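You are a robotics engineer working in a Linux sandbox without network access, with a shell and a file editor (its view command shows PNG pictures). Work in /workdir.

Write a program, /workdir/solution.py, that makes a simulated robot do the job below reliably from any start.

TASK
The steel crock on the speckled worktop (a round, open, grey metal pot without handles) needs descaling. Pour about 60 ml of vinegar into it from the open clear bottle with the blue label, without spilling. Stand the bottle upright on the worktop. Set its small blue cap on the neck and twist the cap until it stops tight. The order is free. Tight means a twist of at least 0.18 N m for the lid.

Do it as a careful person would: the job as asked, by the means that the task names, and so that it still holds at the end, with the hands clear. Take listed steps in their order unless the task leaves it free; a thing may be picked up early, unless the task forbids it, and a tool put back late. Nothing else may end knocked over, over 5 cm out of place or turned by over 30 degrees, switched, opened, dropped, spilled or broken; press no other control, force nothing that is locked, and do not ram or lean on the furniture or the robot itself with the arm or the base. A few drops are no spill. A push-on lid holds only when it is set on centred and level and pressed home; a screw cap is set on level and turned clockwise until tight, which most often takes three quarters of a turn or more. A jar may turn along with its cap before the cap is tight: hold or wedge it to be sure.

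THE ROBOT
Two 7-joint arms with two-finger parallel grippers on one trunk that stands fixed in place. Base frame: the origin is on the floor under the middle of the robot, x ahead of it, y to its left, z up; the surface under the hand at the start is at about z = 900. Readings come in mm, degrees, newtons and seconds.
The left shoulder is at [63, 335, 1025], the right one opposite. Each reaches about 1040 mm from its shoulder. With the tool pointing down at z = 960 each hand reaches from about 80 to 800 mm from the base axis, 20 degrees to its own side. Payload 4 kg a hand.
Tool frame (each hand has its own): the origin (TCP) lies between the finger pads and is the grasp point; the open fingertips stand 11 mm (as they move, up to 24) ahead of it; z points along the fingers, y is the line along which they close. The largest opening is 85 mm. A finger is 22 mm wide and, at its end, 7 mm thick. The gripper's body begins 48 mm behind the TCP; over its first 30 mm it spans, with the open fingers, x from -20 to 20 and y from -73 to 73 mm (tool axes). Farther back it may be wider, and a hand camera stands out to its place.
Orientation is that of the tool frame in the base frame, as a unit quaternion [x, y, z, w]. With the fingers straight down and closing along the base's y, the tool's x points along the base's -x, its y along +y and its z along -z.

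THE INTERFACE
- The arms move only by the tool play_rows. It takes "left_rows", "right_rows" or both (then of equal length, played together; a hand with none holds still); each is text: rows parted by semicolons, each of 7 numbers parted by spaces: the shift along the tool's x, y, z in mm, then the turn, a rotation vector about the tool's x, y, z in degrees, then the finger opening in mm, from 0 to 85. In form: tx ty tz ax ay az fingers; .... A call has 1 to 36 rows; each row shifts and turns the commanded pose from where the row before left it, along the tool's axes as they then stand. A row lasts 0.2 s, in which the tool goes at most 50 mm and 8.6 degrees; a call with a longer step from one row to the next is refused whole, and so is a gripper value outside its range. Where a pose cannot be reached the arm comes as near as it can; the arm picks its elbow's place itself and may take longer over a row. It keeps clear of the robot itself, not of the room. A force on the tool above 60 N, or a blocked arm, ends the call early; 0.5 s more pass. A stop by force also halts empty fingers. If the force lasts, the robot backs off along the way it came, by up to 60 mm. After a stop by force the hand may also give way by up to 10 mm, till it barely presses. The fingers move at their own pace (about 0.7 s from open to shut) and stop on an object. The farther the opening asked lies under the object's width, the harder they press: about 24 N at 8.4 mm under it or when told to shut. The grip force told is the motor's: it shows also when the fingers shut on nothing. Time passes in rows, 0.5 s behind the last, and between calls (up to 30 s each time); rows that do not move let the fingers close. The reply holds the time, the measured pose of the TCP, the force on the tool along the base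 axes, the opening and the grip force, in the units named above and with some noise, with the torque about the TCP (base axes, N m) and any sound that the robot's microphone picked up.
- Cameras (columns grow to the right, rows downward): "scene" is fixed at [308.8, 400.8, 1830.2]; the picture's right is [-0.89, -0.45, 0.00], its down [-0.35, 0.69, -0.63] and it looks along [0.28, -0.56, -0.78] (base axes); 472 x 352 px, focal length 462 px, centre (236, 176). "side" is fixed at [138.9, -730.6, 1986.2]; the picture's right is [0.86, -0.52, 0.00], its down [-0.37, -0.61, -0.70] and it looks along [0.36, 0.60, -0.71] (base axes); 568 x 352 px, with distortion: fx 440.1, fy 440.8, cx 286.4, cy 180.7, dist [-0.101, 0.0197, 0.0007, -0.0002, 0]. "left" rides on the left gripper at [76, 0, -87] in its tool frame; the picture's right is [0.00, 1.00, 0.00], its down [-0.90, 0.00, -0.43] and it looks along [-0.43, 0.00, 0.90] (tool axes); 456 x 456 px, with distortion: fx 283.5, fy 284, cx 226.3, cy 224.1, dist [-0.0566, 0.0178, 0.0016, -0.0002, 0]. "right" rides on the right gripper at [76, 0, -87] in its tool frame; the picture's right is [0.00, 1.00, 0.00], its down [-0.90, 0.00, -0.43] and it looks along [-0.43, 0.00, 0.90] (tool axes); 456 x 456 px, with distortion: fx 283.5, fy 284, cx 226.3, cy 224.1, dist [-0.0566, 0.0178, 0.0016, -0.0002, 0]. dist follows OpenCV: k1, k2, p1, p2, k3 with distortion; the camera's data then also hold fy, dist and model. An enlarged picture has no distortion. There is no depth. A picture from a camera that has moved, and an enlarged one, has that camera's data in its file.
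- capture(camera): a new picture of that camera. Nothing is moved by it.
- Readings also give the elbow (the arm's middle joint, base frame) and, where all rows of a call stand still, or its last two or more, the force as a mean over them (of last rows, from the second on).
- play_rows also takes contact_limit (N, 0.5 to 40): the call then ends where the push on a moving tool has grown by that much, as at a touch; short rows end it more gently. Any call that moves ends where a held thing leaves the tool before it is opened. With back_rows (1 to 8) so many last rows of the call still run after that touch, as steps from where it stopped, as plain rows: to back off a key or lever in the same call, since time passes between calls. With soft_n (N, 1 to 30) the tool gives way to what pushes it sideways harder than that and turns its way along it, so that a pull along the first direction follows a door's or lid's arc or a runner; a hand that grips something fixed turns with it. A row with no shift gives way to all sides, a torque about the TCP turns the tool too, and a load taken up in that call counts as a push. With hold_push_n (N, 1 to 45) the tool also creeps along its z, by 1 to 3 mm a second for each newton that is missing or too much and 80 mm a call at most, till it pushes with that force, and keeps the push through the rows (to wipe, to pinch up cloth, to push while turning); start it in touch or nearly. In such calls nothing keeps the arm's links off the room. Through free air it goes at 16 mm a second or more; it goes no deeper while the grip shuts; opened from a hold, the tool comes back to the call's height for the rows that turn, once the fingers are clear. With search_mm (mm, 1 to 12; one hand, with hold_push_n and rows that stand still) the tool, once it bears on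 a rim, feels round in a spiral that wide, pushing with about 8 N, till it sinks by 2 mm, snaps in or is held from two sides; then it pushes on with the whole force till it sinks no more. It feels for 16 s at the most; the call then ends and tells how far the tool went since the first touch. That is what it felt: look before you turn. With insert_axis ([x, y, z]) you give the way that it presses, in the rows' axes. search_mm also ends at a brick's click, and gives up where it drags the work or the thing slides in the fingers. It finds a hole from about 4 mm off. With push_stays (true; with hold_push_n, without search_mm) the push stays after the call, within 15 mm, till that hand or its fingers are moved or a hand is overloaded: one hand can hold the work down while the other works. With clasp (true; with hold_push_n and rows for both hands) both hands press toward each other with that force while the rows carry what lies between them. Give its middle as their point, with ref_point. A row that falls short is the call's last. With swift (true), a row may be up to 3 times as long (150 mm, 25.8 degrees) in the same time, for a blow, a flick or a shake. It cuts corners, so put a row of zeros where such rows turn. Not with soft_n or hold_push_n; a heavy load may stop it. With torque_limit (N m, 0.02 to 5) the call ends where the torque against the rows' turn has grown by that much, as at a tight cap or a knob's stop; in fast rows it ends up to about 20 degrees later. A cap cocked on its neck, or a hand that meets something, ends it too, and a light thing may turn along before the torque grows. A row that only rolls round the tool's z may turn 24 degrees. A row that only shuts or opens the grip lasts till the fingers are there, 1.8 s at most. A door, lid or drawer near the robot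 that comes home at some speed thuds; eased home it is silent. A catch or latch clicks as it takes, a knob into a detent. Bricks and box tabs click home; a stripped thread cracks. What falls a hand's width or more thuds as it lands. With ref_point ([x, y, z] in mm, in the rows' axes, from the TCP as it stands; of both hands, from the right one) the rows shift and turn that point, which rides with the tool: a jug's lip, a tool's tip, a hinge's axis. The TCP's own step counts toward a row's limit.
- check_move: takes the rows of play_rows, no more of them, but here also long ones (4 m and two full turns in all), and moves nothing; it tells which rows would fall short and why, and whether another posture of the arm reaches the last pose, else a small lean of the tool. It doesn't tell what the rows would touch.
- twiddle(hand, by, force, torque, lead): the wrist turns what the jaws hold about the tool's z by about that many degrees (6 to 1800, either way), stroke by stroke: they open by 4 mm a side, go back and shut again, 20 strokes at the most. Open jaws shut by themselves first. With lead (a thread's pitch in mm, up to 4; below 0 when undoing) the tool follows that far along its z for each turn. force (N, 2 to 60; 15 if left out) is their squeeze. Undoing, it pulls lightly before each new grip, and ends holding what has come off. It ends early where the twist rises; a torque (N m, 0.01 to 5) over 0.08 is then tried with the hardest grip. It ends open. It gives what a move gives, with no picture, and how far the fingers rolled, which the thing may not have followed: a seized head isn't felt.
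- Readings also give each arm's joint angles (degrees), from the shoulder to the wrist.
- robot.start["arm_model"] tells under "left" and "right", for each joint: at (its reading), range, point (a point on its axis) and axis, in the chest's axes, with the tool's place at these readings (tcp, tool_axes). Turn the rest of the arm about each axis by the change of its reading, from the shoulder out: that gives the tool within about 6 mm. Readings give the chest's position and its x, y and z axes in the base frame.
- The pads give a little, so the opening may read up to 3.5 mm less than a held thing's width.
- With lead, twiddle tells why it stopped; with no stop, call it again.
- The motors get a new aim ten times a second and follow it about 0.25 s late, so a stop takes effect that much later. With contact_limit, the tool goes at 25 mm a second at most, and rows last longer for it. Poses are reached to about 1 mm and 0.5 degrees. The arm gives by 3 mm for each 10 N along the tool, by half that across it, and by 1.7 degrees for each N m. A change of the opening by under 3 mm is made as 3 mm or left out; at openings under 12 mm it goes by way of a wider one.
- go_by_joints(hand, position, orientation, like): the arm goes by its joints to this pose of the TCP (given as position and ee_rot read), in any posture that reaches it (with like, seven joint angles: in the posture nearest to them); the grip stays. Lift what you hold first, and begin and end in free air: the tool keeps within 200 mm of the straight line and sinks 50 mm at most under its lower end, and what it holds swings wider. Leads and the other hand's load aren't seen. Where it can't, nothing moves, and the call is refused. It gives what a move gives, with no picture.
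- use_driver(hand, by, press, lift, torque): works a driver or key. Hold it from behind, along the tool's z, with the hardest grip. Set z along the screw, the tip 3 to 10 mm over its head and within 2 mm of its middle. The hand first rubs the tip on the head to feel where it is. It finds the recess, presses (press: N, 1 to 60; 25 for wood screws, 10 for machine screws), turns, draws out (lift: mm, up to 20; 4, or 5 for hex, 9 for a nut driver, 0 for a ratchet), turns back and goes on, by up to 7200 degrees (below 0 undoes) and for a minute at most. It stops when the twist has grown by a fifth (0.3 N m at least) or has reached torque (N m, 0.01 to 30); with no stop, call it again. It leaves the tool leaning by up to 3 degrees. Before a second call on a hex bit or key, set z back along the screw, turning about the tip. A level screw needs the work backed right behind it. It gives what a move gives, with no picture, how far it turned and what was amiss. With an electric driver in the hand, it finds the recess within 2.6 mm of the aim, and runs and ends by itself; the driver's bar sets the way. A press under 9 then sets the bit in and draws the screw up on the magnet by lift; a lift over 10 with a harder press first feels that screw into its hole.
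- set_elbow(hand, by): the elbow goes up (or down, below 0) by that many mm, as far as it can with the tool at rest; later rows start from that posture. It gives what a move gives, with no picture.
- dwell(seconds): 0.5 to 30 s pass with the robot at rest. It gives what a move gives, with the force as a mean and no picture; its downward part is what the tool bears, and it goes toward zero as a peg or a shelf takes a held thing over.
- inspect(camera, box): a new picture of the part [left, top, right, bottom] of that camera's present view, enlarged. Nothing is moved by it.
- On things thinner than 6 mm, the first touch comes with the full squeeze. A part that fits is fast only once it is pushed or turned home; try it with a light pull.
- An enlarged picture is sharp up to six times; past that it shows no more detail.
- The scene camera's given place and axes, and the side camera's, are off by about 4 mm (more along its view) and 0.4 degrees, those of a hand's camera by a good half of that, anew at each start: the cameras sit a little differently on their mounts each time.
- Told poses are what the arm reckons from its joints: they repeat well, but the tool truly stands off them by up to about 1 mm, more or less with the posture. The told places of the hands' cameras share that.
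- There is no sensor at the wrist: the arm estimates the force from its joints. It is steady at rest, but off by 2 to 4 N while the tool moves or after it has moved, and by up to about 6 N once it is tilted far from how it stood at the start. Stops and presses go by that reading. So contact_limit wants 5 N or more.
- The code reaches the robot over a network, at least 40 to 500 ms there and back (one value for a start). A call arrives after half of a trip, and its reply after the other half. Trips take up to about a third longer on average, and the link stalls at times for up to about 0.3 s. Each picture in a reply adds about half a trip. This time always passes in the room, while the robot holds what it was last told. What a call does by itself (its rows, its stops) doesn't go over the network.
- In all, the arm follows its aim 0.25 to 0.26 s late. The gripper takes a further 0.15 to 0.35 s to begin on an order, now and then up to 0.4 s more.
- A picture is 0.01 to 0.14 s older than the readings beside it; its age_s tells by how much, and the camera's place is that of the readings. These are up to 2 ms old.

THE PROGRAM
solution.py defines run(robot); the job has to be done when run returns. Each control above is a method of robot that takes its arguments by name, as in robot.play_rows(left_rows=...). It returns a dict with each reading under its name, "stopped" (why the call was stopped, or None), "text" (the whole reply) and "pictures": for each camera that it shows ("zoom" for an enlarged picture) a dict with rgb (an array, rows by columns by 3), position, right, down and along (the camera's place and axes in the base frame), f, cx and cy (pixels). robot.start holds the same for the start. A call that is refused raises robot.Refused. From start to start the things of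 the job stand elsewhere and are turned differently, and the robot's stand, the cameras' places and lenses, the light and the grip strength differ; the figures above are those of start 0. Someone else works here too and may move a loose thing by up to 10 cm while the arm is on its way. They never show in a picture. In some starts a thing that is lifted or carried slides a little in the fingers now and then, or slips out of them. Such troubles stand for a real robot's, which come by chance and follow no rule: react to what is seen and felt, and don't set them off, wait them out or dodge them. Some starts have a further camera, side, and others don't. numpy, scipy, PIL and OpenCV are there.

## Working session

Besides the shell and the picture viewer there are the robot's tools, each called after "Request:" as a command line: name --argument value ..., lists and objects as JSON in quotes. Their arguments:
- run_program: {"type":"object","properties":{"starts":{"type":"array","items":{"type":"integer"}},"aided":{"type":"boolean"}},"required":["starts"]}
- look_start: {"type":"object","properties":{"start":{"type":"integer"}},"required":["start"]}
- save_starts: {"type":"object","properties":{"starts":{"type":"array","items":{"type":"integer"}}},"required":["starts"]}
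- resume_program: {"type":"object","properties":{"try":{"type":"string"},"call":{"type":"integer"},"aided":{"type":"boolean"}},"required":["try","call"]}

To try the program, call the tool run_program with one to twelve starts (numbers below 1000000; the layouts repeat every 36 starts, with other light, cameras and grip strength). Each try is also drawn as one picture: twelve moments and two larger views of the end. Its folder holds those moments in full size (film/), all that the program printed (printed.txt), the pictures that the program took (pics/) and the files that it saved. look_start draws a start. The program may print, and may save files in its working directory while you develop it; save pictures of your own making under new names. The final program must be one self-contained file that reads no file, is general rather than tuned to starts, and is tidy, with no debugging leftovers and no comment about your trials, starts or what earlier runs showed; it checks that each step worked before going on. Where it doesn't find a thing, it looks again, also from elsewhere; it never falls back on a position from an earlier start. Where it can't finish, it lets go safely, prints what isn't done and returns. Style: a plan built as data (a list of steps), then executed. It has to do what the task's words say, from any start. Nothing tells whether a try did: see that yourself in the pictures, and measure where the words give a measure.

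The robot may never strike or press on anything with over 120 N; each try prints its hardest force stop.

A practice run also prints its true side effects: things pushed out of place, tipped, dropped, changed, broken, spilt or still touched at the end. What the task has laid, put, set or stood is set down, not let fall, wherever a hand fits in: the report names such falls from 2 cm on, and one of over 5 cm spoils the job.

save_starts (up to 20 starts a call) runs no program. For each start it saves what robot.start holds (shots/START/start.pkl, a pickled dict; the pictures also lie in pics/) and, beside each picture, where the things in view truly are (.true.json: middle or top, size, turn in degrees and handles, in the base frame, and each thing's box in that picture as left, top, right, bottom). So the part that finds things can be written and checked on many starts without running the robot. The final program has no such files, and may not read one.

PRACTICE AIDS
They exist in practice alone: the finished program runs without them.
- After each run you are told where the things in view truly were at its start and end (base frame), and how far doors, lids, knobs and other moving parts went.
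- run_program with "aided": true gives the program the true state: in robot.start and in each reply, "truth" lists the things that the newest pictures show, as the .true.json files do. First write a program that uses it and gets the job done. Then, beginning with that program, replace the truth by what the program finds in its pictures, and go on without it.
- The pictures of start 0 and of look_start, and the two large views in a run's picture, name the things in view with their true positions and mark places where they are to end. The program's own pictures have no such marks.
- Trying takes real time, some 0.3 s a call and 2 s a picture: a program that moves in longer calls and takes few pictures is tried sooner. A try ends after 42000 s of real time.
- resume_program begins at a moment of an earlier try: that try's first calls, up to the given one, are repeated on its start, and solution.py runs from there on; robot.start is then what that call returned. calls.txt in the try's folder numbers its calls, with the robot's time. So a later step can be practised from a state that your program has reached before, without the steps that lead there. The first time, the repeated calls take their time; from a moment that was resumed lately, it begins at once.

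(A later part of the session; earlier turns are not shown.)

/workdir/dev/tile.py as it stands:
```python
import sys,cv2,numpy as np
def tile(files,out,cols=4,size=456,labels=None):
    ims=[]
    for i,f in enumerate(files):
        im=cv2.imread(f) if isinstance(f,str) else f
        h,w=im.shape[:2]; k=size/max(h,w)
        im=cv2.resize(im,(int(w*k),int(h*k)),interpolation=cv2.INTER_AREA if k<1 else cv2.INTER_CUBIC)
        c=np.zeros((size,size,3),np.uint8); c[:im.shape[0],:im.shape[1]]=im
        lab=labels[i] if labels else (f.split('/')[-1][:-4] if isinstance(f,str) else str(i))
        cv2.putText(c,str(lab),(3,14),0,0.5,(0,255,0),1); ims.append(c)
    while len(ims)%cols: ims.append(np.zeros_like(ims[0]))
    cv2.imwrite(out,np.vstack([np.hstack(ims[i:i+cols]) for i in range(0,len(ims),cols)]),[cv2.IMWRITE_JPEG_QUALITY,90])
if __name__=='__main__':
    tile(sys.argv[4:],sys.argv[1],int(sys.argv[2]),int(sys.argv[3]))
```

Request:
run_program --starts '[396,2054,7312,35976,90037,252111,432043,559988,720009,844429,972014,11284]' --aided true

```text
start 396: the program ran to its end; ended at 108 s after 50 calls; force stops 0; side effects: vinegar tipped; vinegar/cap on the floor; vinegar is still touched; picture: runs/014_start396/film.png
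truly, at the start (base frame, mm): condiment bottle middle [510.0, -167.0, 993.0], turned -23.0 degrees; steel crock middle [858.0, 102.0, 962.0], turned 113.0 degrees; right kitchen unit worktop top [630.0, -568.0, 900.0], turned -90.0 degrees; mug middle [473.0, -407.0, 944.0], turned 79.0 degrees
truly, at the end (base frame, mm): condiment bottle middle [406.0, -136.0, 961.0], turned -18.0 degrees; steel crock middle [858.0, 102.0, 962.0], turned 113.0 degrees; right kitchen unit worktop top [630.0, -568.0, 900.0], turned -90.0 degrees; mug middle [473.0, -407.0, 944.0], turned 79.0 degrees
truly, parts that move: tap spout turns from 0 (shut) to 60 (open) degrees: 0 at the start, 0 to 0 on the way, 0 at the end; tap lever turns from 0 (shut) to 40 (open) degrees: 0 at the start, 0 to 0 on the way, 0 at the end; dishwasher program dial turns from 0 (shut) to 240 (open) degrees: 0 at the start, 0 to 0 on the way, 0 at the end
  30.1 -31.5  60.5  15.3  93.2 -38.7] [ 10.3  30.4 -33.8  60.6  16.4  93.3 -39.3]
cap {'name': 'lid', 'centre': [630.0, -30.0, 909.0], 'size': [32.0, 32.0, 18.0], 'yaw': -90.0, 'tilt': 0, 'foot_top_z': [900.0, 918.0]}
w 31.6 30.6 [0.1, 0.6, 0.2]
cap in hand 31.6 [ 0.1 -0.2 17.5] 0
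hover [ 401.8 -219.6 1136.2] F [-0.3, -0.4, 2.0] M [0.01, -0.03, -0.01] w 31.6 q7 6.6 | lid [402.0, -219.0, 1119.0] -60.0 0 bottle [402.0, -220.0, 993.0] -38.0 0 | hF [-0.7, 0.0, -3.2] [0.29, -0.27, -0.02]
near [ 402.  -219.4 1118.3] F [1.1, -0.4, 0.1] M [0.03, 0.1, 0.15] w 31.6 q7 6.4 | lid [402.0, -219.0, 1101.0] -60.0 0 bottle [402.0, -220.0, 993.0] -38.0 0 | hF [-0.8, -0.1, -3.2] [0.29, -0.27, -0.01]
STOPPED 37 play_rows stopped in row 6 (right hand): the force on the tool changed by as much as was asked; the commanded pose now lies on the row's line, as far along as the tool got
touch [ 402.7 -219.3 1112.5] F [1.4, -0.2, 0.7] M [0.0, 0.17, 0.08] w 31.6 q7 6.3 | lid [403.0, -219.0, 1095.0] -60.0 0 bottle [402.0, -220.0, 993.0] -38.0 0 | hF [-1.3, 0.3, -5.4] [0.05, -0.29, 0.04]
STOPPED 39 twiddle the grip shut on nothing
{'stopped': 'the grip shut on nothing', 't': 96.8, 'heard': 'thud', 'fingers rolled': 160.0, 'strokes': 3, 'pictures': {}}
turn [ 402.1 -218.9 1115. ] F [1.7, 0.0, -0.4] M [-0.13, 0.17, 0.03] w 0.0 q7 22.4 | lid [403.0, -219.0, 1095.0] -60.0 0 bottle [403.0, -199.0, 992.0] -40.0 26 | hF [-1.2, -0.6, -0.2] [0.02, -0.05, -0.08]
STOPPED 41 twiddle the jaws are shut, and hold nothing
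{'stopped': 'the jaws are shut, and hold nothing', 't': 98.9, 'fingers rolled': 0.0, 'strokes': 0, 'pictures': {}}
turn [ 402.1 -218.9 1115. ] F [1.6, 0.0, -0.3] M [-0.12, 0.16, 0.03] w 0.0 q7 22.4 | lid [403.0, -219.0, 1095.0] -60.0 0 bottle [403.0, -199.0, 992.0] -40.0 26 | hF [-1.1, -0.6, -0.2] [0.02, -0.05, -0.08]
STOPPED 43 twiddle the jaws are shut, and hold nothing
{'stopped': 'the jaws are shut, and hold nothing', 't': 101.1, 'fingers rolled': 0.0, 'strokes': 0, 'pictures': {}}
turn [ 402.1 -218.9 1115. ] F [1.7, 0.1, -0.2] M [-0.13, 0.17, 0.03] w 0.0 q7 22.4 | lid [403.0, -219.0, 1095.0] -60.0 0 bottle [403.0, -199.0, 992.0] -40.0 26 | hF [-1.1, -0.5, -0.1] [0.03, -0.05, -0.08]
end [ 401.7 -219.3 1155.3] F [1.2, 0.1, -0.1] M [-0.06, 0.14, -0.09] w 56.4 q7 22.6 | lid [403.0, -219.0, 1095.0] -60.0 0 bottle [403.0, -199.0, 992.0] -40.0 26 | hF [-1.0, -0.8, -0.3] [0.02, -0.06, -0.07]
{'go_by_joints': 86, 'play_rows': 116, 'capture': 25, 'dwell': 12, 'inspect': 2, 'twiddle': 225}

start 2054: the program ran to its end; ended at 95 s after 52 calls; force stops 0; side effects: none; picture: runs/014_start2054/film.png
truly, at the start (base frame, mm): condiment bottle middle [405.0, 34.0, 993.0], turned 174.0 degrees; steel crock middle [722.0, -141.0, 962.0], turned 163.0 degrees; right kitchen unit worktop top [580.0, -518.0, 900.0], turned -90.0 degrees; lid middle [580.0, 20.0, 909.0], turned -90.0 degrees
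truly, at the end (base frame, mm): condiment bottle middle [432.0, 20.0, 993.0], turned 172.0 degrees; steel crock middle [722.0, -141.0, 962.0], turned 163.0 degrees; right kitchen unit worktop top [580.0, -518.0, 900.0], turned -90.0 degrees; lid middle [432.0, 20.0, 1081.0], turned -29.0 degrees
truly, parts that move: tap spout turns from 0 (shut) to 60 (open) degrees: 0 at the start, 0 to 0 on the way, 0 at the end; tap lever turns from 0 (shut) to 40 (open) degrees: 0 at the start, 0 to 0 on the way, 0 at the end
7] [-2.1, 0.6, -2.9] [-2.6, 0.9, -2.3]
swing True [ 25.3  24.9 -14.4  65.4   5.8  90.2 -38.4] [ 25.   25.1 -15.2  65.3   6.4  90.4 -38.8]
cap {'name': 'lid', 'centre': [580.0, 20.0, 909.0], 'size': [32.0, 32.0, 18.0], 'yaw': -90.0, 'tilt': 0, 'foot_top_z': [900.0, 918.0]}
w 31.5 30.3 [2.0, -0.8, 0.4]
cap in hand 31.5 [-0.1  0.4 18.1] 0
hover [ 430.6   21.  1136.4] F [0.7, 0.1, 0.6] M [0.03, -0.01, 0.02] w 31.5 q7 7.8 | lid [431.0, 21.0, 1119.0] -30.0 0 bottle [431.0, 20.0, 993.0] 173.0 0 | hF [-3.6, 1.0, -3.3] [0.14, -0.08, 0.87]
near [ 431.3   20.4 1118.4] F [-0.7, -1.4, -0.2] M [0.16, -0.13, 0.09] w 31.5 q7 7.4 | lid [432.0, 21.0, 1101.0] -30.0 0 bottle [431.0, 20.0, 993.0] 173.0 0 | hF [-3.7, 0.9, -3.3] [0.15, -0.08, 0.89]
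STOPPED 37 play_rows stopped in row 6 (right hand): the force on the tool changed by as much as was asked; the commanded pose now lies on the row's line, as far along as the tool got
touch [ 431.5   20.1 1112.4] F [-0.6, -0.1, 0.4] M [-0.03, -0.14, 0.06] w 31.5 q7 7.4 | lid [432.0, 21.0, 1095.0] -30.0 0 bottle [431.0, 20.0, 993.0] 173.0 0 | hF [-3.4, 0.9, -3.9] [0.15, -0.09, 0.88]
{'stopped': None, 't': 71.9, 'pictures': {}}
turn [ 431.1   20.3 1100.8] F [0.3, -0.5, 2.6] M [-0.12, 0.13, 0.26] w 31.5 q7 -103.6 | lid [431.0, 20.0, 1083.0] -150.0 0 bottle [432.0, 20.0, 993.0] 173.0 0 | hF [-3.7, 1.4, -4.3] [0.17, -0.28, 0.86]
{'stopped': None, 't': 79.9, 'pictures': {}}
turn [ 432.2   20.7 1097.2] F [2.4, -1.3, 4.2] M [0.06, -0.17, 0.0] w 31.2 q7 -109.4 | lid [432.0, 21.0, 1082.0] 90.0 1 bottle [431.0, 20.0, 993.0] 173.0 0 | hF [-3.5, 1.8, -3.2] [0.12, -0.08, 0.74]
STOPPED 45 play_rows stopped in row 12 (right hand): the torque grew by the amount asked; the commanded pose is now the measured one
{'stopped': 'stopped in row 12 (right hand): the torque grew by the amount asked; the commanded pose is now the measured one', 't': 89.3, 'stopped in row 12 (right hand)': 'the torque grew by the amount asked; the commanded pose is now the measured one', 'pictures': {}}
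turn [ 431.7   20.4 1092.9] F [-0.8, -1.7, 0.7] M [0.24, -0.25, -0.15] w 31.2 q7 -110.2 | lid [432.0, 20.0, 1081.0] -28.0 0 bottle [432.0, 20.0, 993.0] 173.0 0 | hF [-4.5, 1.1, -3.8] [0.19, -0.1, 1.02]
end [ 431.8   20.5 1132.8] F [2.2, -0.3, -0.3] M [-0.04, 0.34, -0.11] w 56.0 q7 -108.9 | lid [432.0, 20.0, 1081.0] -29.0 0 bottle [432.0, 20.0, 993.0] 172.0 0 | hF [-3.9, 0.5, -0.3] [0.22, -0.13, 0.82]
{'go_by_joints': 94, 'play_rows': 188, 'capture': 25, 'dwell': 12, 'inspect': 1}

start 7312: the program ran to its end; ended at 139 s after 51 calls; force stops 0; side effects: none; picture: runs/014_start7312/film.png
truly, at the start (base frame, mm): condiment bottle middle [501.0, -462.0, 993.0], turned 36.0 degrees; steel crock middle [730.0, -202.0, 962.0], turned -123.0 degrees; right kitchen unit worktop top [630.0, -518.0, 900.0], turned -90.0 degrees; lid middle [630.0, 20.0, 909.0], turned -90.0 degrees; mug middle [473.0, -603.0, 944.0], turned 80.0 degrees
truly, at the end (base frame, mm): condiment bottle middle [522.0, -401.0, 993.0], turned 36.0 degrees; steel crock middle [730.0, -202.0, 962.0], turned -123.0 degrees; right kitchen unit worktop top [630.0, -518.0, 900.0], turned -90.0 degrees; lid middle [522.0, -401.0, 1081.0], turned -89.0 degrees; mug middle [473.0, -603.0, 944.0], turned 80.0 degrees; plate middle [790.0, -500.0, 911.0], turned -90.0 degrees; whisk middle [892.0, -555.0, 1231.0], turned -90.0 degrees; skimmer middle [892.0, -650.0, 1219.0], turned -90.0 degrees
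truly, parts that move: dishwasher start button slides from 0 (shut) to 2 (open) mm: -0 at the start, -0 to -0 on the way, -0 at the end; dishwasher program dial turns from 0 (shut) to 240 (open) degrees: 0 at the start, 0 to 0 on the way, 0 at the end; top kitchen unit pan drawer slides from 0 (shut) to 475 (open) mm: 0 at the start, 0 to 0 on the way, 0 at the end; dishwasher power button slides from 0 (shut) to 2 (open) mm: -0 at the start, -0 to -0 on the way, -0 at the end
 'lid', 'centre': [630.0, 20.0, 909.0], 'size': [32.0, 32.0, 18.0], 'yaw': -90.0, 'tilt': 0, 'foot_top_z': [900.0, 918.0]}
w 31.3 34.8 [1.5, -0.4, -0.1]
cap in hand 31.3 [ 0.7 -0.2 17.3] 0
hover [ 521.2 -400.1 1136.8] F [1.3, 1.5, 0.1] M [-0.15, 0.16, 0.13] w 31.3 q7 5.3 | lid [522.0, -400.0, 1123.0] 180.0 0 bottle [522.0, -401.0, 993.0] 36.0 0 | hF [-2.4, -0.6, -1.0] [0.28, -0.17, 0.06]
near [ 521.6 -400.1 1119. ] F [0.8, 1.5, 0.8] M [-0.23, 0.0, -0.09] w 31.3 q7 4.8 | lid [522.0, -401.0, 1105.0] 180.0 0 bottle [522.0, -401.0, 993.0] 36.0 0 | hF [-2.4, -0.5, -1.1] [0.28, -0.17, 0.05]
STOPPED 38 play_rows stopped in row 14 (right hand): the force on the tool changed by as much as was asked; the commanded pose now lies on the row's line, as far along as the tool got
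touch [ 522.  -400.8 1097.8] F [0.4, 1.4, 0.8] M [-0.27, 0.0, -0.03] w 31.3 q7 4.8 | lid [522.0, -401.0, 1084.0] 180.0 0 bottle [522.0, -401.0, 993.0] 36.0 0 | hF [-1.0, -1.5, -1.4] [0.18, -0.04, 0.07]
STOPPED 40 twiddle the twist at the wrist rose to the torque asked for
{'stopped': 'the twist at the wrist rose to the torque asked for', 't': 106.6, 'fingers rolled': 260.0, 'strokes': 4, 'pictures': {}}
turn [ 521.9 -399.8 1095.1] F [1.1, 0.4, 1.1] M [-0.19, 0.11, 0.1] w 46.4 q7 -16.7 | lid [522.0, -401.0, 1081.0] -86.0 0 bottle [522.0, -401.0, 993.0] 36.0 0 | hF [-2.1, -2.0, 1.5] [0.06, -0.05, 0.08]
STOPPED 42 twiddle the twist at the wrist rose to the torque asked for
{'stopped': 'the twist at the wrist rose to the torque asked for', 't': 119.7, 'fingers rolled': 2.0, 'strokes': 2, 'pictures': {}}
turn [ 521.5 -400.  1095.2] F [1.4, -1.0, 0.0] M [0.08, 0.17, 0.03] w 47.5 q7 -19.2 | lid [522.0, -401.0, 1081.0] -89.0 0 bottle [522.0, -401.0, 993.0] 36.0 0 | hF [-0.4, -3.2, 0.5] [0.36, -0.17, -0.03]
STOPPED 44 twiddle the twist at the wrist rose to the torque asked for
{'stopped': 'the twist at the wrist rose to the torque asked for', 't': 131.9, 'fingers rolled': 2.0, 'strokes': 2, 'pictures': {}}
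turn [ 521.2 -400.1 1095.5] F [2.2, 0.9, 0.1] M [-0.21, 0.15, -0.14] w 47.2 q7 -22.1 | lid [522.0, -401.0, 1081.0] -89.0 0 bottle [522.0, -401.0, 993.0] 36.0 0 | hF [-3.0, -2.4, -1.2] [-0.12, -0.43, 0.28]
end [ 521.3 -400.2 1135.4] F [2.1, 0.8, -0.2] M [-0.13, 0.15, -0.06] w 56.5 q7 -22.0 | lid [522.0, -401.0, 1081.0] -89.0 0 bottle [522.0, -401.0, 993.0] 36.0 0 | hF [-2.8, -2.6, -1.4] [-0.12, -0.39, 0.27]
{'go_by_joints': 98, 'play_rows': 132, 'capture': 31, 'dwell': 11, 'inspect': 2, 'twiddle': 195}

start 35976: the program ran to its end; ended at 100 s after 52 calls; force stops 0; side effects: none; picture: runs/014_start35976/film.png
truly, at the start (base frame, mm): condiment bottle middle [545.0, 145.0, 993.0], turned 5.0 degrees; steel crock middle [786.0, 257.0, 962.0], turned -90.0 degrees; right kitchen unit worktop top [580.0, -468.0, 900.0], turned -90.0 degrees; lid middle [580.0, 70.0, 909.0], turned -90.0 degrees; mug middle [380.0, -363.0, 944.0], turned 79.0 degrees; tumbler middle [680.0, -53.0, 1558.0], turned 172.0 degrees; tumbler middle [680.0, -141.0, 1558.0], turned 11.0 degrees
truly, at the end (base frame, mm): condiment bottle middle [484.0, 141.0, 993.0], turned 11.0 degrees; steel crock middle [786.0, 257.0, 962.0], turned -90.0 degrees; right kitchen unit worktop top [580.0, -468.0, 900.0], turned -90.0 degrees; lid middle [484.0, 141.0, 1081.0], turned -40.0 degrees; dishwasher program dial middle [283.0, -55.0, 777.0], turned to 0.0 degrees (shut 0.0, open 240.0)
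truly, parts that move: tap spout turns from 0 (shut) to 60 (open) degrees: 0 at the start, 0 to 0 on the way, 0 at the end; tap lever turns from 0 (shut) to 40 (open) degrees: 0 at the start, 0 to 0 on the way, 0 at the end; dishwasher program dial turns from 0 (shut) to 240 (open) degrees: 0 at the start, 0 to 0 on the way, 0 at the end
[-4.5, 2.4, 23.7] [-3.7, 3.2, -3.3]
swing True [ 25.4  26.8 -22.7  63.8  10.1  91.1 -15.5] [ 25.8  26.7 -22.   63.7   9.7  91.2 -15.4]
cap {'name': 'lid', 'centre': [580.0, 70.0, 909.0], 'size': [32.0, 32.0, 18.0], 'yaw': -90.0, 'tilt': 0, 'foot_top_z': [900.0, 918.0]}
w 31.6 28.9 [0.6, 0.5, -0.3]
cap in hand 31.6 [-0.6  0.3 17.7] 0
hover [ 483.8  140.2 1136.7] F [-0.6, 0.7, -0.4] M [-0.07, -0.01, 0.03] w 31.6 q7 0.4 | lid [483.0, 140.0, 1119.0] -90.0 0 bottle [484.0, 141.0, 995.0] 12.0 1 | hF [-3.3, 2.4, -3.5] [-0.13, 0.02, -0.28]
near [ 484.4  140.1 1118.3] F [0.5, 0.6, -0.2] M [-0.03, 0.11, -0.03] w 31.6 q7 0.3 | lid [484.0, 140.0, 1101.0] -90.0 0 bottle [484.0, 141.0, 996.0] 12.0 1 | hF [-3.3, 2.4, -3.3] [-0.13, 0.06, -0.29]
STOPPED 37 play_rows stopped in row 6 (left hand): the force on the tool changed by as much as was asked; the commanded pose now lies on the row's line, as far along as the tool got
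touch [ 484.4  140.2 1113.1] F [-0.4, 1.6, 1.7] M [-0.24, -0.13, 0.02] w 31.6 q7 0.3 | lid [484.0, 140.0, 1095.0] -90.0 0 bottle [484.0, 141.0, 993.0] 12.0 0 | hF [-4.3, 2.7, -4.8] [-0.31, -0.08, -0.22]
{'stopped': None, 't': 74.5, 'pictures': {}}
turn [ 483.8  140.6 1100.4] F [0.2, 0.6, 5.2] M [-0.05, 0.14, 0.01] w 31.6 q7 111.2 | lid [484.0, 140.0, 1083.0] 150.0 0 bottle [484.0, 141.0, 993.0] 12.0 0 | hF [-4.5, 2.3, -4.2] [-0.26, -0.16, -0.16]
{'stopped': None, 't': 84.6, 'pictures': {}}
turn [ 483.6  140.3 1096.1] F [-1.7, 2.0, 2.9] M [-0.21, 0.19, 0.07] w 31.2 q7 131.4 | lid [484.0, 141.0, 1081.0] 30.0 0 bottle [484.0, 141.0, 993.0] 12.0 0 | hF [-3.0, 2.0, -4.2] [-0.35, 0.07, -0.19]
STOPPED 45 play_rows stopped in row 8 (left hand): the torque grew by the amount asked; the commanded pose is now the measured one
{'stopped': 'stopped in row 8 (left hand): the torque grew by the amount asked; the commanded pose is now the measured one', 't': 92.7, 'stopped in row 8 (left hand)': 'the torque grew by the amount asked; the commanded pose is now the measured one', 'pictures': {}}
turn [ 483.8  140.7 1092.8] F [0.2, 1.4, -0.4] M [0.08, 0.13, -0.21] w 31.6 q7 92.1 | lid [484.0, 141.0, 1081.0] -40.0 0 bottle [484.0, 141.0, 993.0] 12.0 0 | hF [-3.1, 1.0, -3.9] [-0.27, -0.04, 0.1]
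end [ 483.9  140.3 1133. ] F [-0.7, 0.5, -0.7] M [-0.07, -0.17, -0.08] w 56.4 q7 90.5 | lid [484.0, 141.0, 1081.0] -40.0 0 bottle [484.0, 141.0, 993.0] 11.0 0 | hF [-4.2, 2.1, -1.9] [-0.33, -0.09, -0.21]
{'go_by_joints': 92, 'play_rows': 225, 'capture': 34, 'dwell': 13, 'inspect': 2}

start 90037: the program ran to its end; ended at 78 s after 27 calls; force stops 0; side effects: vinegar tipped; spilled 61 ml or g; vinegar is still touched; something was spilt; picture: runs/014_start90037/film.png
truly, at the start (base frame, mm): condiment bottle middle [318.0, -163.0, 993.0], turned 171.0 degrees; steel crock middle [744.0, -206.0, 962.0], turned 109.0 degrees; right kitchen unit worktop top [580.0, -518.0, 900.0], turned -90.0 degrees; mug middle [423.0, -516.0, 944.0], turned 80.0 degrees; lid middle [580.0, 20.0, 909.0], turned -90.0 degrees; tumbler middle [680.0, -15.0, 1558.0], turned 113.0 degrees
truly, at the end (base frame, mm): condiment bottle middle [555.0, -244.0, 1074.0], turned -18.0 degrees; steel crock middle [744.0, -206.0, 962.0], turned 109.0 degrees; right kitchen unit worktop top [580.0, -518.0, 900.0], turned -90.0 degrees; mug middle [423.0, -516.0, 944.0], turned 80.0 degrees; lid middle [580.0, 20.0, 909.0], turned -90.0 degrees; plate middle [740.0, -500.0, 911.0], turned -90.0 degrees; dishwasher program dial middle [283.0, -105.0, 777.0], turned to 0.0 degrees (shut 0.0, open 240.0); whisk middle [842.0, -555.0, 1231.0], turned -90.0 degrees; dish cloth middle [501.0, -871.0, 901.0], its own corners [[332.0, -726.0, 901.0], [356.0, -1028.0, 901.0], [660.0, -1010.0, 901.0], [636.0, -708.0, 901.0]], 100% lying open; skimmer middle [842.0, -650.0, 1219.0], turned -90.0 degrees
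truly, parts that move: dishwasher program dial turns from 0 (shut) to 240 (open) degrees: 0 at the start, 0 to 0 on the way, 0 at the end
left {'safe': 1.15, 'grasp_yaw': -105.0, 'pour_yaw': -75.0, 'side': -1.0, 'carry_lift': 35.0}
watch [ 350.  -660.  1300.    -0.7] 0.0 [ 77.6 -42.2 133.3  84.6 -54.9  99.1 113.1]
park True [ 74.5 -44.6 126.3  84.7 -51.5  95.4 110.5]
swing True [-21.4  40.9 -52.2 116.4 109.7 -52.5 -40.7] [-22.1  41.6 -53.7 116.2 110.7 -51.3 -41.7]
lift True 51.5 30.0 slid -0.1 0
TILT 90 89.83836019972615 90
{'go_by_joints': 62, 'play_rows': 733, 'capture': 14, 'dwell': 674, 'inspect': 8}

start 252111: the program ran to its end; ended at 75 s after 27 calls; force stops 0; side effects: vinegar tipped; spilled 41 ml or g; vinegar is still touched; something was spilt; picture: runs/014_start252111/film.png
truly, at the start (base frame, mm): condiment bottle middle [529.0, -381.0, 993.0], turned 68.0 degrees; steel crock middle [749.0, 23.0, 962.0], turned -120.0 degrees; right kitchen unit worktop top [630.0, -518.0, 900.0], turned -90.0 degrees; lid middle [630.0, 20.0, 909.0], turned -90.0 degrees
truly, at the end (base frame, mm): condiment bottle middle [687.0, -154.0, 1072.0], turned -146.0 degrees; steel crock middle [749.0, 23.0, 962.0], turned -120.0 degrees; right kitchen unit worktop top [630.0, -518.0, 900.0], turned -90.0 degrees; lid middle [630.0, 20.0, 909.0], turned -90.0 degrees; tumbler middle [730.0, -191.0, 1558.0], turned 11.0 degrees; plate middle [790.0, -500.0, 911.0], turned -90.0 degrees; wine glass middle [730.0, -355.0, 1600.0], turned 57.0 degrees; wine glass middle [730.0, -440.0, 1600.0], turned -109.0 degrees; mug middle [473.0, -522.0, 944.0], turned 79.0 degrees; wine glass middle [730.0, -270.0, 1600.0], turned -14.0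 degrees; whisk middle [892.0, -555.0, 1231.0], turned -90.0 degrees; tumbler middle [730.0, -103.0, 1558.0], turned 172.0 degrees; highball glass middle [840.0, -191.0, 1578.0], turned 23.0 degrees; champagne flute middle [840.0, -355.0, 1610.0], turned 168.0 degrees
truly, parts that move: left sliding glass door slides from 0 (shut) to 700 (open) mm: 0 at the start, 0 to 0 on the way, 0 at the end; dishwasher program dial turns from 0 (shut) to 240 (open) degrees: 0 at the start, 0 to 0 on the way, 0 at the end; top kitchen unit pan drawer slides from 0 (shut) to 475 (open) mm: 0 at the start, 0 to 0 on the way, 0 at the end
left {'safe': 1.15, 'grasp_yaw': -45.0, 'pour_yaw': -15.0, 'side': -1.0, 'carry_lift': 35.0}
watch [ 350.  -660.  1300.    -0.7] 0.0 [ 75.4 -57.2 110.6  80.3 -41.9  95.2 101.1]
REFUSED go_by_joints {'hand': 'right', 'position': [397.7854257569653, -578.2018902455957, 1233.8893176118115], 'like': [75.39554993638757, -57.216617388415315, 110.60821106884322, 80.26383157584615, -41.89445103776151, 95.1565607047757, 101.08920568612405], 'orientation': [0.5790451918375676, 0.3323411557500864, 0.6456912894388261, -0.3705924725993736]} it found no way there; nothing moved
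park False [ 90.5 -38.9  96.8  84.3 -35.6  67.1 130.3]
swing True [ 92.6  40.1  39.  104.  -19.2 -32.9 -10.6] [ 93.6  40.5  40.9 104.  -17.5 -32.4 -12.8]
lift True 51.5 37.6 slid 0.0 0
TILT 92 91.86625594691603 92
{'go_by_joints': 54, 'play_rows': 917, 'capture': 11, 'dwell': 933, 'inspect': 6}

start 432043: the program ran to its end; ended at 82 s after 27 calls; force stops 0; side effects: vinegar tipped; spilled 31 ml or g; vinegar is still touched; something was spilt; picture: runs/014_start432043/film.png
truly, at the start (base frame, mm): condiment bottle middle [390.0, -116.0, 993.0], turned 139.0 degrees; steel crock middle [623.0, -227.0, 962.0], turned 98.0 degrees; right kitchen unit worktop top [580.0, -518.0, 900.0], turned -90.0 degrees; lid middle [580.0, 20.0, 909.0], turned -90.0 degrees; tumbler middle [680.0, -15.0, 1558.0], turned 112.0 degrees
truly, at the end (base frame, mm): condiment bottle middle [440.0, -261.0, 1072.0], turned 71.0 degrees; steel crock middle [623.0, -227.0, 962.0], turned 98.0 degrees; right kitchen unit worktop top [580.0, -518.0, 900.0], turned -90.0 degrees; mug middle [423.0, -547.0, 944.0], turned 79.0 degrees; dishwasher program dial middle [283.0, -105.0, 777.0], turned to 0.0 degrees (shut 0.0, open 240.0); lid middle [580.0, 20.0, 909.0], turned -90.0 degrees; tumbler middle [680.0, -191.0, 1558.0], turned 11.0 degrees; wine glass middle [680.0, -355.0, 1600.0], turned 57.0 degrees; wine glass middle [680.0, -440.0, 1600.0], turned -109.0 degrees; wine glass middle [680.0, -270.0, 1600.0], turned -14.0 degrees; whisk middle [842.0, -555.0, 1231.0], turned -90.0 degrees; plate middle [740.0, -500.0, 911.0], turned -90.0 degrees; tumbler middle [680.0, -103.0, 1558.0], turned 172.0 degrees
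truly, parts that move: tap spout turns from 0 (shut) to 60 (open) degrees: 0 at the start, 0 to 0 on the way, 0 at the end; tap lever turns from 0 (shut) to 40 (open) degrees: 0 at the start, 0 to 0 on the way, 0 at the end; dishwasher program dial turns from 0 (shut) to 240 (open) degrees: 0 at the start, 0 to 0 on the way, 0 at the end; top kitchen unit pan drawer slides from 0 (shut) to 475 (open) mm: 0 at the start, 0 to 0 on the way, 0 at the end
left {'safe': 1.15, 'grasp_yaw': -90.0, 'pour_yaw': -75.0, 'side': -1.0, 'carry_lift': 35.0}
watch [ 450.  -420.  1400.    -0.4] 0.0 [-11.    5.3  42.   85.7 -63.2  99.7  95.2]
park True [ -8.4   5.3  44.9  85.7 -63.2  99.9  95. ]
swing True [-31.4  36.  -51.5 124.4  97.7 -50.8 -31.6] [-32.2  36.7 -52.7 124.5  98.  -49.9 -31.7]
lift True 51.2 30.5 slid 0.4 0
TILT 93.5 93.46583669318335 94
{'go_by_joints': 60, 'play_rows': 996, 'capture': 26, 'dwell': 965, 'inspect': 18}

start 559988: the program ran to its end; ended at 22 s after 8 calls; force stops 0; side effects: none; picture: runs/014_start559988/film.png
truly, at the start (base frame, mm): condiment bottle middle [372.0, 47.0, 993.0], turned 76.0 degrees; steel crock middle [737.0, 19.0, 962.0], turned 34.0 degrees; right kitchen unit worktop top [580.0, -568.0, 900.0], turned -90.0 degrees; mug middle [423.0, -351.0, 944.0], turned 79.0 degrees; lid middle [580.0, -30.0, 909.0], turned -90.0 degrees
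truly, at the end (base frame, mm): condiment bottle middle [372.0, 47.0, 993.0], turned 76.0 degrees; steel crock middle [737.0, 19.0, 962.0], turned 34.0 degrees; right kitchen unit worktop top [580.0, -568.0, 900.0], turned -90.0 degrees; tap spout middle [742.0, 499.0, 1172.0], turned to 0.0 degrees (shut 0.0, open 60.0); preserving jar middle [720.0, 320.0, 1560.0], turned -99.0 degrees; spice jar middle [680.0, 200.0, 1554.0], turned -101.0 degrees; tap lever middle [820.0, 439.0, 972.0], turned to 0.0 degrees (shut 0.0, open 40.0); lid middle [580.0, -30.0, 909.0], turned -90.0 degrees
truly, parts that move: tap lever turns from 0 (shut) to 40 (open) degrees: 0 at the start, 0 to 0 on the way, 0 at the end; tap spout turns from 0 (shut) to 60 (open) degrees: 0 at the start, 0 to 0 on the way, 0 at the end
right {'safe': 1.15, 'grasp_yaw': 0.0, 'pour_yaw': 30.0, 'side': 1.0, 'carry_lift': 35.0}
watch [ 450.   420.  1300.    -0.4] 0.0 [-45.7  17.2   1.6 109.6 -80.4  97.3 127.8]
park True [-45.6  17.2   1.8 109.7 -80.5  97.3 127.8]
REFUSED go_by_joints {'hand': 'right', 'position': [262.00000000000045, 47.00000000000014, 1077.9999999999993], 'like': [86.13379602498333, 33.14994980118465, -26.594818482039983, 114.32283660335867, -103.37879770565094, -103.46922225246335, 29.816534190514233], 'orientation': [0.7660444431189781, -3.310803526480374e-16, 0.6427876096865393, 3.944859311158603e-17]} it found no way there; nothing moved
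swing False [ 75.8  27.3 -20.5 105.  -82.7 -60.9  53.3] [  86.1   33.1  -26.6  114.3 -103.4 -103.5   29.8]
{'go_by_joints': 56}

start 720009: the program ran to its end; ended at 77 s after 26 calls; force stops 0; side effects: vinegar tipped; spilled 14 ml or g; vinegar is still touched; something was spilt; picture: runs/014_start720009/film.png
truly, at the start (base frame, mm): condiment bottle middle [431.0, -86.0, 993.0], turned 96.0 degrees; steel crock middle [662.0, -149.0, 962.0], turned -5.0 degrees; right kitchen unit worktop top [630.0, -518.0, 900.0], turned -90.0 degrees; lid middle [630.0, 20.0, 909.0], turned -90.0 degrees
truly, at the end (base frame, mm): condiment bottle middle [478.0, -184.0, 1071.0], turned 105.0 degrees; steel crock middle [662.0, -149.0, 962.0], turned -5.0 degrees; right kitchen unit worktop top [630.0, -518.0, 900.0], turned -90.0 degrees; mug middle [473.0, -558.0, 944.0], turned 79.0 degrees; lid middle [630.0, 20.0, 909.0], turned -90.0 degrees
truly, parts that move: tap spout turns from 0 (shut) to 60 (open) degrees: 0 at the start, 0 to 0 on the way, 0 at the end; tap lever turns from 0 (shut) to 40 (open) degrees: 0 at the start, 0 to 0 on the way, 0 at the end; dishwasher program dial turns from 0 (shut) to 240 (open) degrees: 0 at the start, 0 to 0 on the way, 0 at the end
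left {'safe': 1.15, 'grasp_yaw': -90.0, 'pour_yaw': -75.0, 'side': -1.0, 'carry_lift': 35.0}
watch [ 350.  -660.  1300.    -0.7] 0.0 [ 77.3 -50.9 120.1  77.9 -44.3 100.3 104.5]
park True [ 76.9 -51.7 118.7  77.8 -43.4  99.7 103.8]
swing True [-34.3  39.3 -50.  117.4 107.2 -53.6 -38.9] [-35.5  40.1 -52.  117.3 108.2 -52.1 -39.8]
lift True 51.7 40.5 slid 0.0 0
TILT 96 95.98789881759026 96
{'go_by_joints': 55, 'play_rows': 952, 'capture': 15, 'dwell': 836, 'inspect': 10}

start 844429: the program ran to its end; ended at 87 s after 27 calls; force stops 0; side effects: vinegar tipped; spilled 8 ml or g; vinegar is still touched; something was spilt; picture: runs/014_start844429/film.png
truly, at the start (base frame, mm): condiment bottle middle [652.0, -198.0, 993.0], turned 42.0 degrees; steel crock middle [815.0, 116.0, 962.0], turned 68.0 degrees; right kitchen unit worktop top [630.0, -568.0, 900.0], turned -90.0 degrees; mug middle [473.0, -311.0, 944.0], turned 79.0 degrees; lid middle [630.0, -30.0, 909.0], turned -90.0 degrees
truly, at the end (base frame, mm): condiment bottle middle [709.0, -39.0, 1072.0], turned -129.0 degrees; steel crock middle [815.0, 116.0, 962.0], turned 68.0 degrees; right kitchen unit worktop top [630.0, -568.0, 900.0], turned -90.0 degrees; lid middle [630.0, -30.0, 909.0], turned -90.0 degrees; mug middle [473.0, -311.0, 944.0], turned 79.0 degrees; tumbler middle [730.0, -241.0, 1558.0], turned 11.0 degrees; wine glass middle [730.0, -405.0, 1600.0], turned 57.0 degrees; wine glass middle [730.0, -490.0, 1600.0], turned -109.0 degrees; wine glass middle [730.0, -320.0, 1600.0], turned -14.0 degrees; whisk middle [892.0, -605.0, 1231.0], turned -90.0 degrees; tumbler middle [730.0, -153.0, 1558.0], turned 172.0 degrees
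truly, parts that move: dishwasher program dial turns from 0 (shut) to 240 (open) degrees: 0 at the start, 0 to 0 on the way, 0 at the end
left {'safe': 1.15, 'grasp_yaw': -45.0, 'pour_yaw': -30.0, 'side': -1.0, 'carry_lift': 35.0}
watch [ 450.  -540.  1300.    -0.5] 180.0 [ -71.1   41.5  -93.6   49.4    8.9   99.3 -125.7]
park True [ -71.5   39.6  -88.9   49.6    4.6   98.9 -123.2]
swing True [  0.9  43.1 -56.  115.6 -11.3 -47.1  41.5] [  0.7  43.2 -56.2 115.7 -11.3 -47.4  41.6]
lift True 52.1 26.2 slid 0.4 0
TILT 97 97.09584913294267 97
{'go_by_joints': 64, 'play_rows': 1021, 'capture': 29, 'dwell': 850, 'inspect': 21}

start 972014: the program ran to its end; ended at 77 s after 26 calls; force stops 0; side effects: vinegar tipped; spilled 8 ml or g; vinegar is still touched; something was spilt; picture: runs/014_start972014/film.png
truly, at the start (base frame, mm): condiment bottle middle [520.0, -100.0, 993.0], turned 110.0 degrees; steel crock middle [798.0, -50.0, 962.0], turned 18.0 degrees; right kitchen unit worktop top [580.0, -518.0, 900.0], turned -90.0 degrees; mug middle [423.0, -384.0, 944.0], turned 79.0 degrees; lid middle [580.0, 20.0, 909.0], turned -90.0 degrees
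truly, at the end (base frame, mm): condiment bottle middle [628.0, -131.0, 1072.0], turned 122.0 degrees; steel crock middle [798.0, -50.0, 962.0], turned 18.0 degrees; right kitchen unit worktop top [580.0, -518.0, 900.0], turned -90.0 degrees; lid middle [580.0, 20.0, 909.0], turned -90.0 degrees; mug middle [423.0, -384.0, 944.0], turned 79.0 degrees; tumbler middle [680.0, -191.0, 1558.0], turned 11.0 degrees; wine glass middle [680.0, -355.0, 1600.0], turned 57.0 degrees; wine glass middle [680.0, -440.0, 1600.0], turned -109.0 degrees; wine glass middle [680.0, -270.0, 1600.0], turned -14.0 degrees; tumbler middle [680.0, -103.0, 1558.0], turned 172.0 degrees; plate middle [740.0, -500.0, 911.0], turned -90.0 degrees; whisk middle [842.0, -555.0, 1231.0], turned -90.0 degrees; highball glass middle [790.0, -191.0, 1578.0], turned 23.0 degrees; champagne flute middle [790.0, -355.0, 1610.0], turned 168.0 degrees; champagne flute middle [790.0, -270.0, 1610.0], turned 126.0 degrees
truly, parts that move: tap lever turns from 0 (shut) to 40 (open) degrees: 0 at the start, 0 to 0 on the way, 0 at the end; tap spout turns from 0 (shut) to 60 (open) degrees: 0 at the start, 0 to 0 on the way, 0 at the end; dishwasher program dial turns from 0 (shut) to 240 (open) degrees: 0 at the start, 0 to 0 on the way, 0 at the end
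left {'safe': 1.15, 'grasp_yaw': -75.0, 'pour_yaw': -60.0, 'side': -1.0, 'carry_lift': 35.0}
watch [ 450.  -420.  1400.    -0.4] 0.0 [-38.6   5.5  11.1  98.5 -78.7  93.7 105. ]
park True [-37.6   5.5  12.4  98.7 -79.   94.  105.1]
swing True [-31.3  38.2 -51.7 120.5  83.6 -42.4 -25.3] [-31.4  38.3 -51.7 120.5  83.6 -42.5 -25.5]
lift True 52.0 24.5 slid 0.4 0
TILT 98 98.09138275026557 98
{'go_by_joints': 53, 'play_rows': 1022, 'capture': 15, 'dwell': 855, 'inspect': 9}

start 11284: the program ran to its end; ended at 78 s after 26 calls; force stops 0; side effects: vinegar tipped; vinegar is still touched; picture: runs/014_start11284/film.png
truly, at the start (base frame, mm): condiment bottle middle [417.0, -72.0, 993.0], turned -169.0 degrees; steel crock middle [811.0, -50.0, 962.0], turned -12.0 degrees; right kitchen unit worktop top [630.0, -568.0, 900.0], turned -90.0 degrees; lid middle [630.0, -30.0, 909.0], turned -90.0 degrees
truly, at the end (base frame, mm): condiment bottle middle [632.0, -139.0, 1080.0], turned -2.0 degrees; steel crock middle [811.0, -50.0, 962.0], turned -12.0 degrees; right kitchen unit worktop top [630.0, -568.0, 900.0], turned -90.0 degrees; lid middle [630.0, -30.0, 909.0], turned -90.0 degrees; tumbler middle [730.0, -241.0, 1558.0], turned 11.0 degrees; wine glass middle [730.0, -405.0, 1600.0], turned 57.0 degrees; wine glass middle [730.0, -320.0, 1600.0], turned -14.0 degrees; tumbler middle [730.0, -153.0, 1558.0], turned 172.0 degrees; dishwasher program dial middle [333.0, -155.0, 777.0], turned to 0.0 degrees (shut 0.0, open 240.0); mug middle [473.0, -594.0, 944.0], turned 79.0 degrees; tumbler middle [730.0, -65.0, 1558.0], turned 112.0 degrees
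truly, parts that move: tap lever turns from 0 (shut) to 40 (open) degrees: 0 at the start, 0 to 0 on the way, 0 at the end; dishwasher program dial turns from 0 (shut) to 240 (open) degrees: 0 at the start, 0 to 0 on the way, 0 at the end
left {'safe': 1.15, 'grasp_yaw': -90.0, 'pour_yaw': -60.0, 'side': -1.0, 'carry_lift': 35.0}
watch [ 450.  -420.  1400.    -0.4] 0.0 [-38.2   5.   11.4  99.5 -79.4  92.7 105.2]
park True [-33.5   5.   16.6  99.4 -79.6  93.3 105.1]
swing True [-37.4  38.  -50.6 120.  107.9 -54.8 -38.3] [-38.4  39.  -52.4 119.9 108.7 -53.4 -38.8]
lift True 51.2 41.3 slid 0.4 0
TILT 100 99.94944478321277 100
{'go_by_joints': 55, 'play_rows': 1111, 'capture': 12, 'dwell': 796, 'inspect': 7}
```

```bash
cd /workdir
ls runs/014_start2054/pics/*.png | xargs -n1 basename | tr '\n' ' '; python3 dev/tile.py v/a.jpg 4 456 $(ls runs/014_start2054/pics/*.png | tail -14 | head -12)
```

```text
000_left.png 000_right.png 000_scene.png 000_side.png 014_left.png 019_zoom.png 021_left.png 033_right.png 037_right.png 039_right.png 042_right.png 043_left.png 044_scene.png 046_right.png 048_right.png 051_right.png 055_right.png 059_right.png 062_right.png 066_left.png 
```

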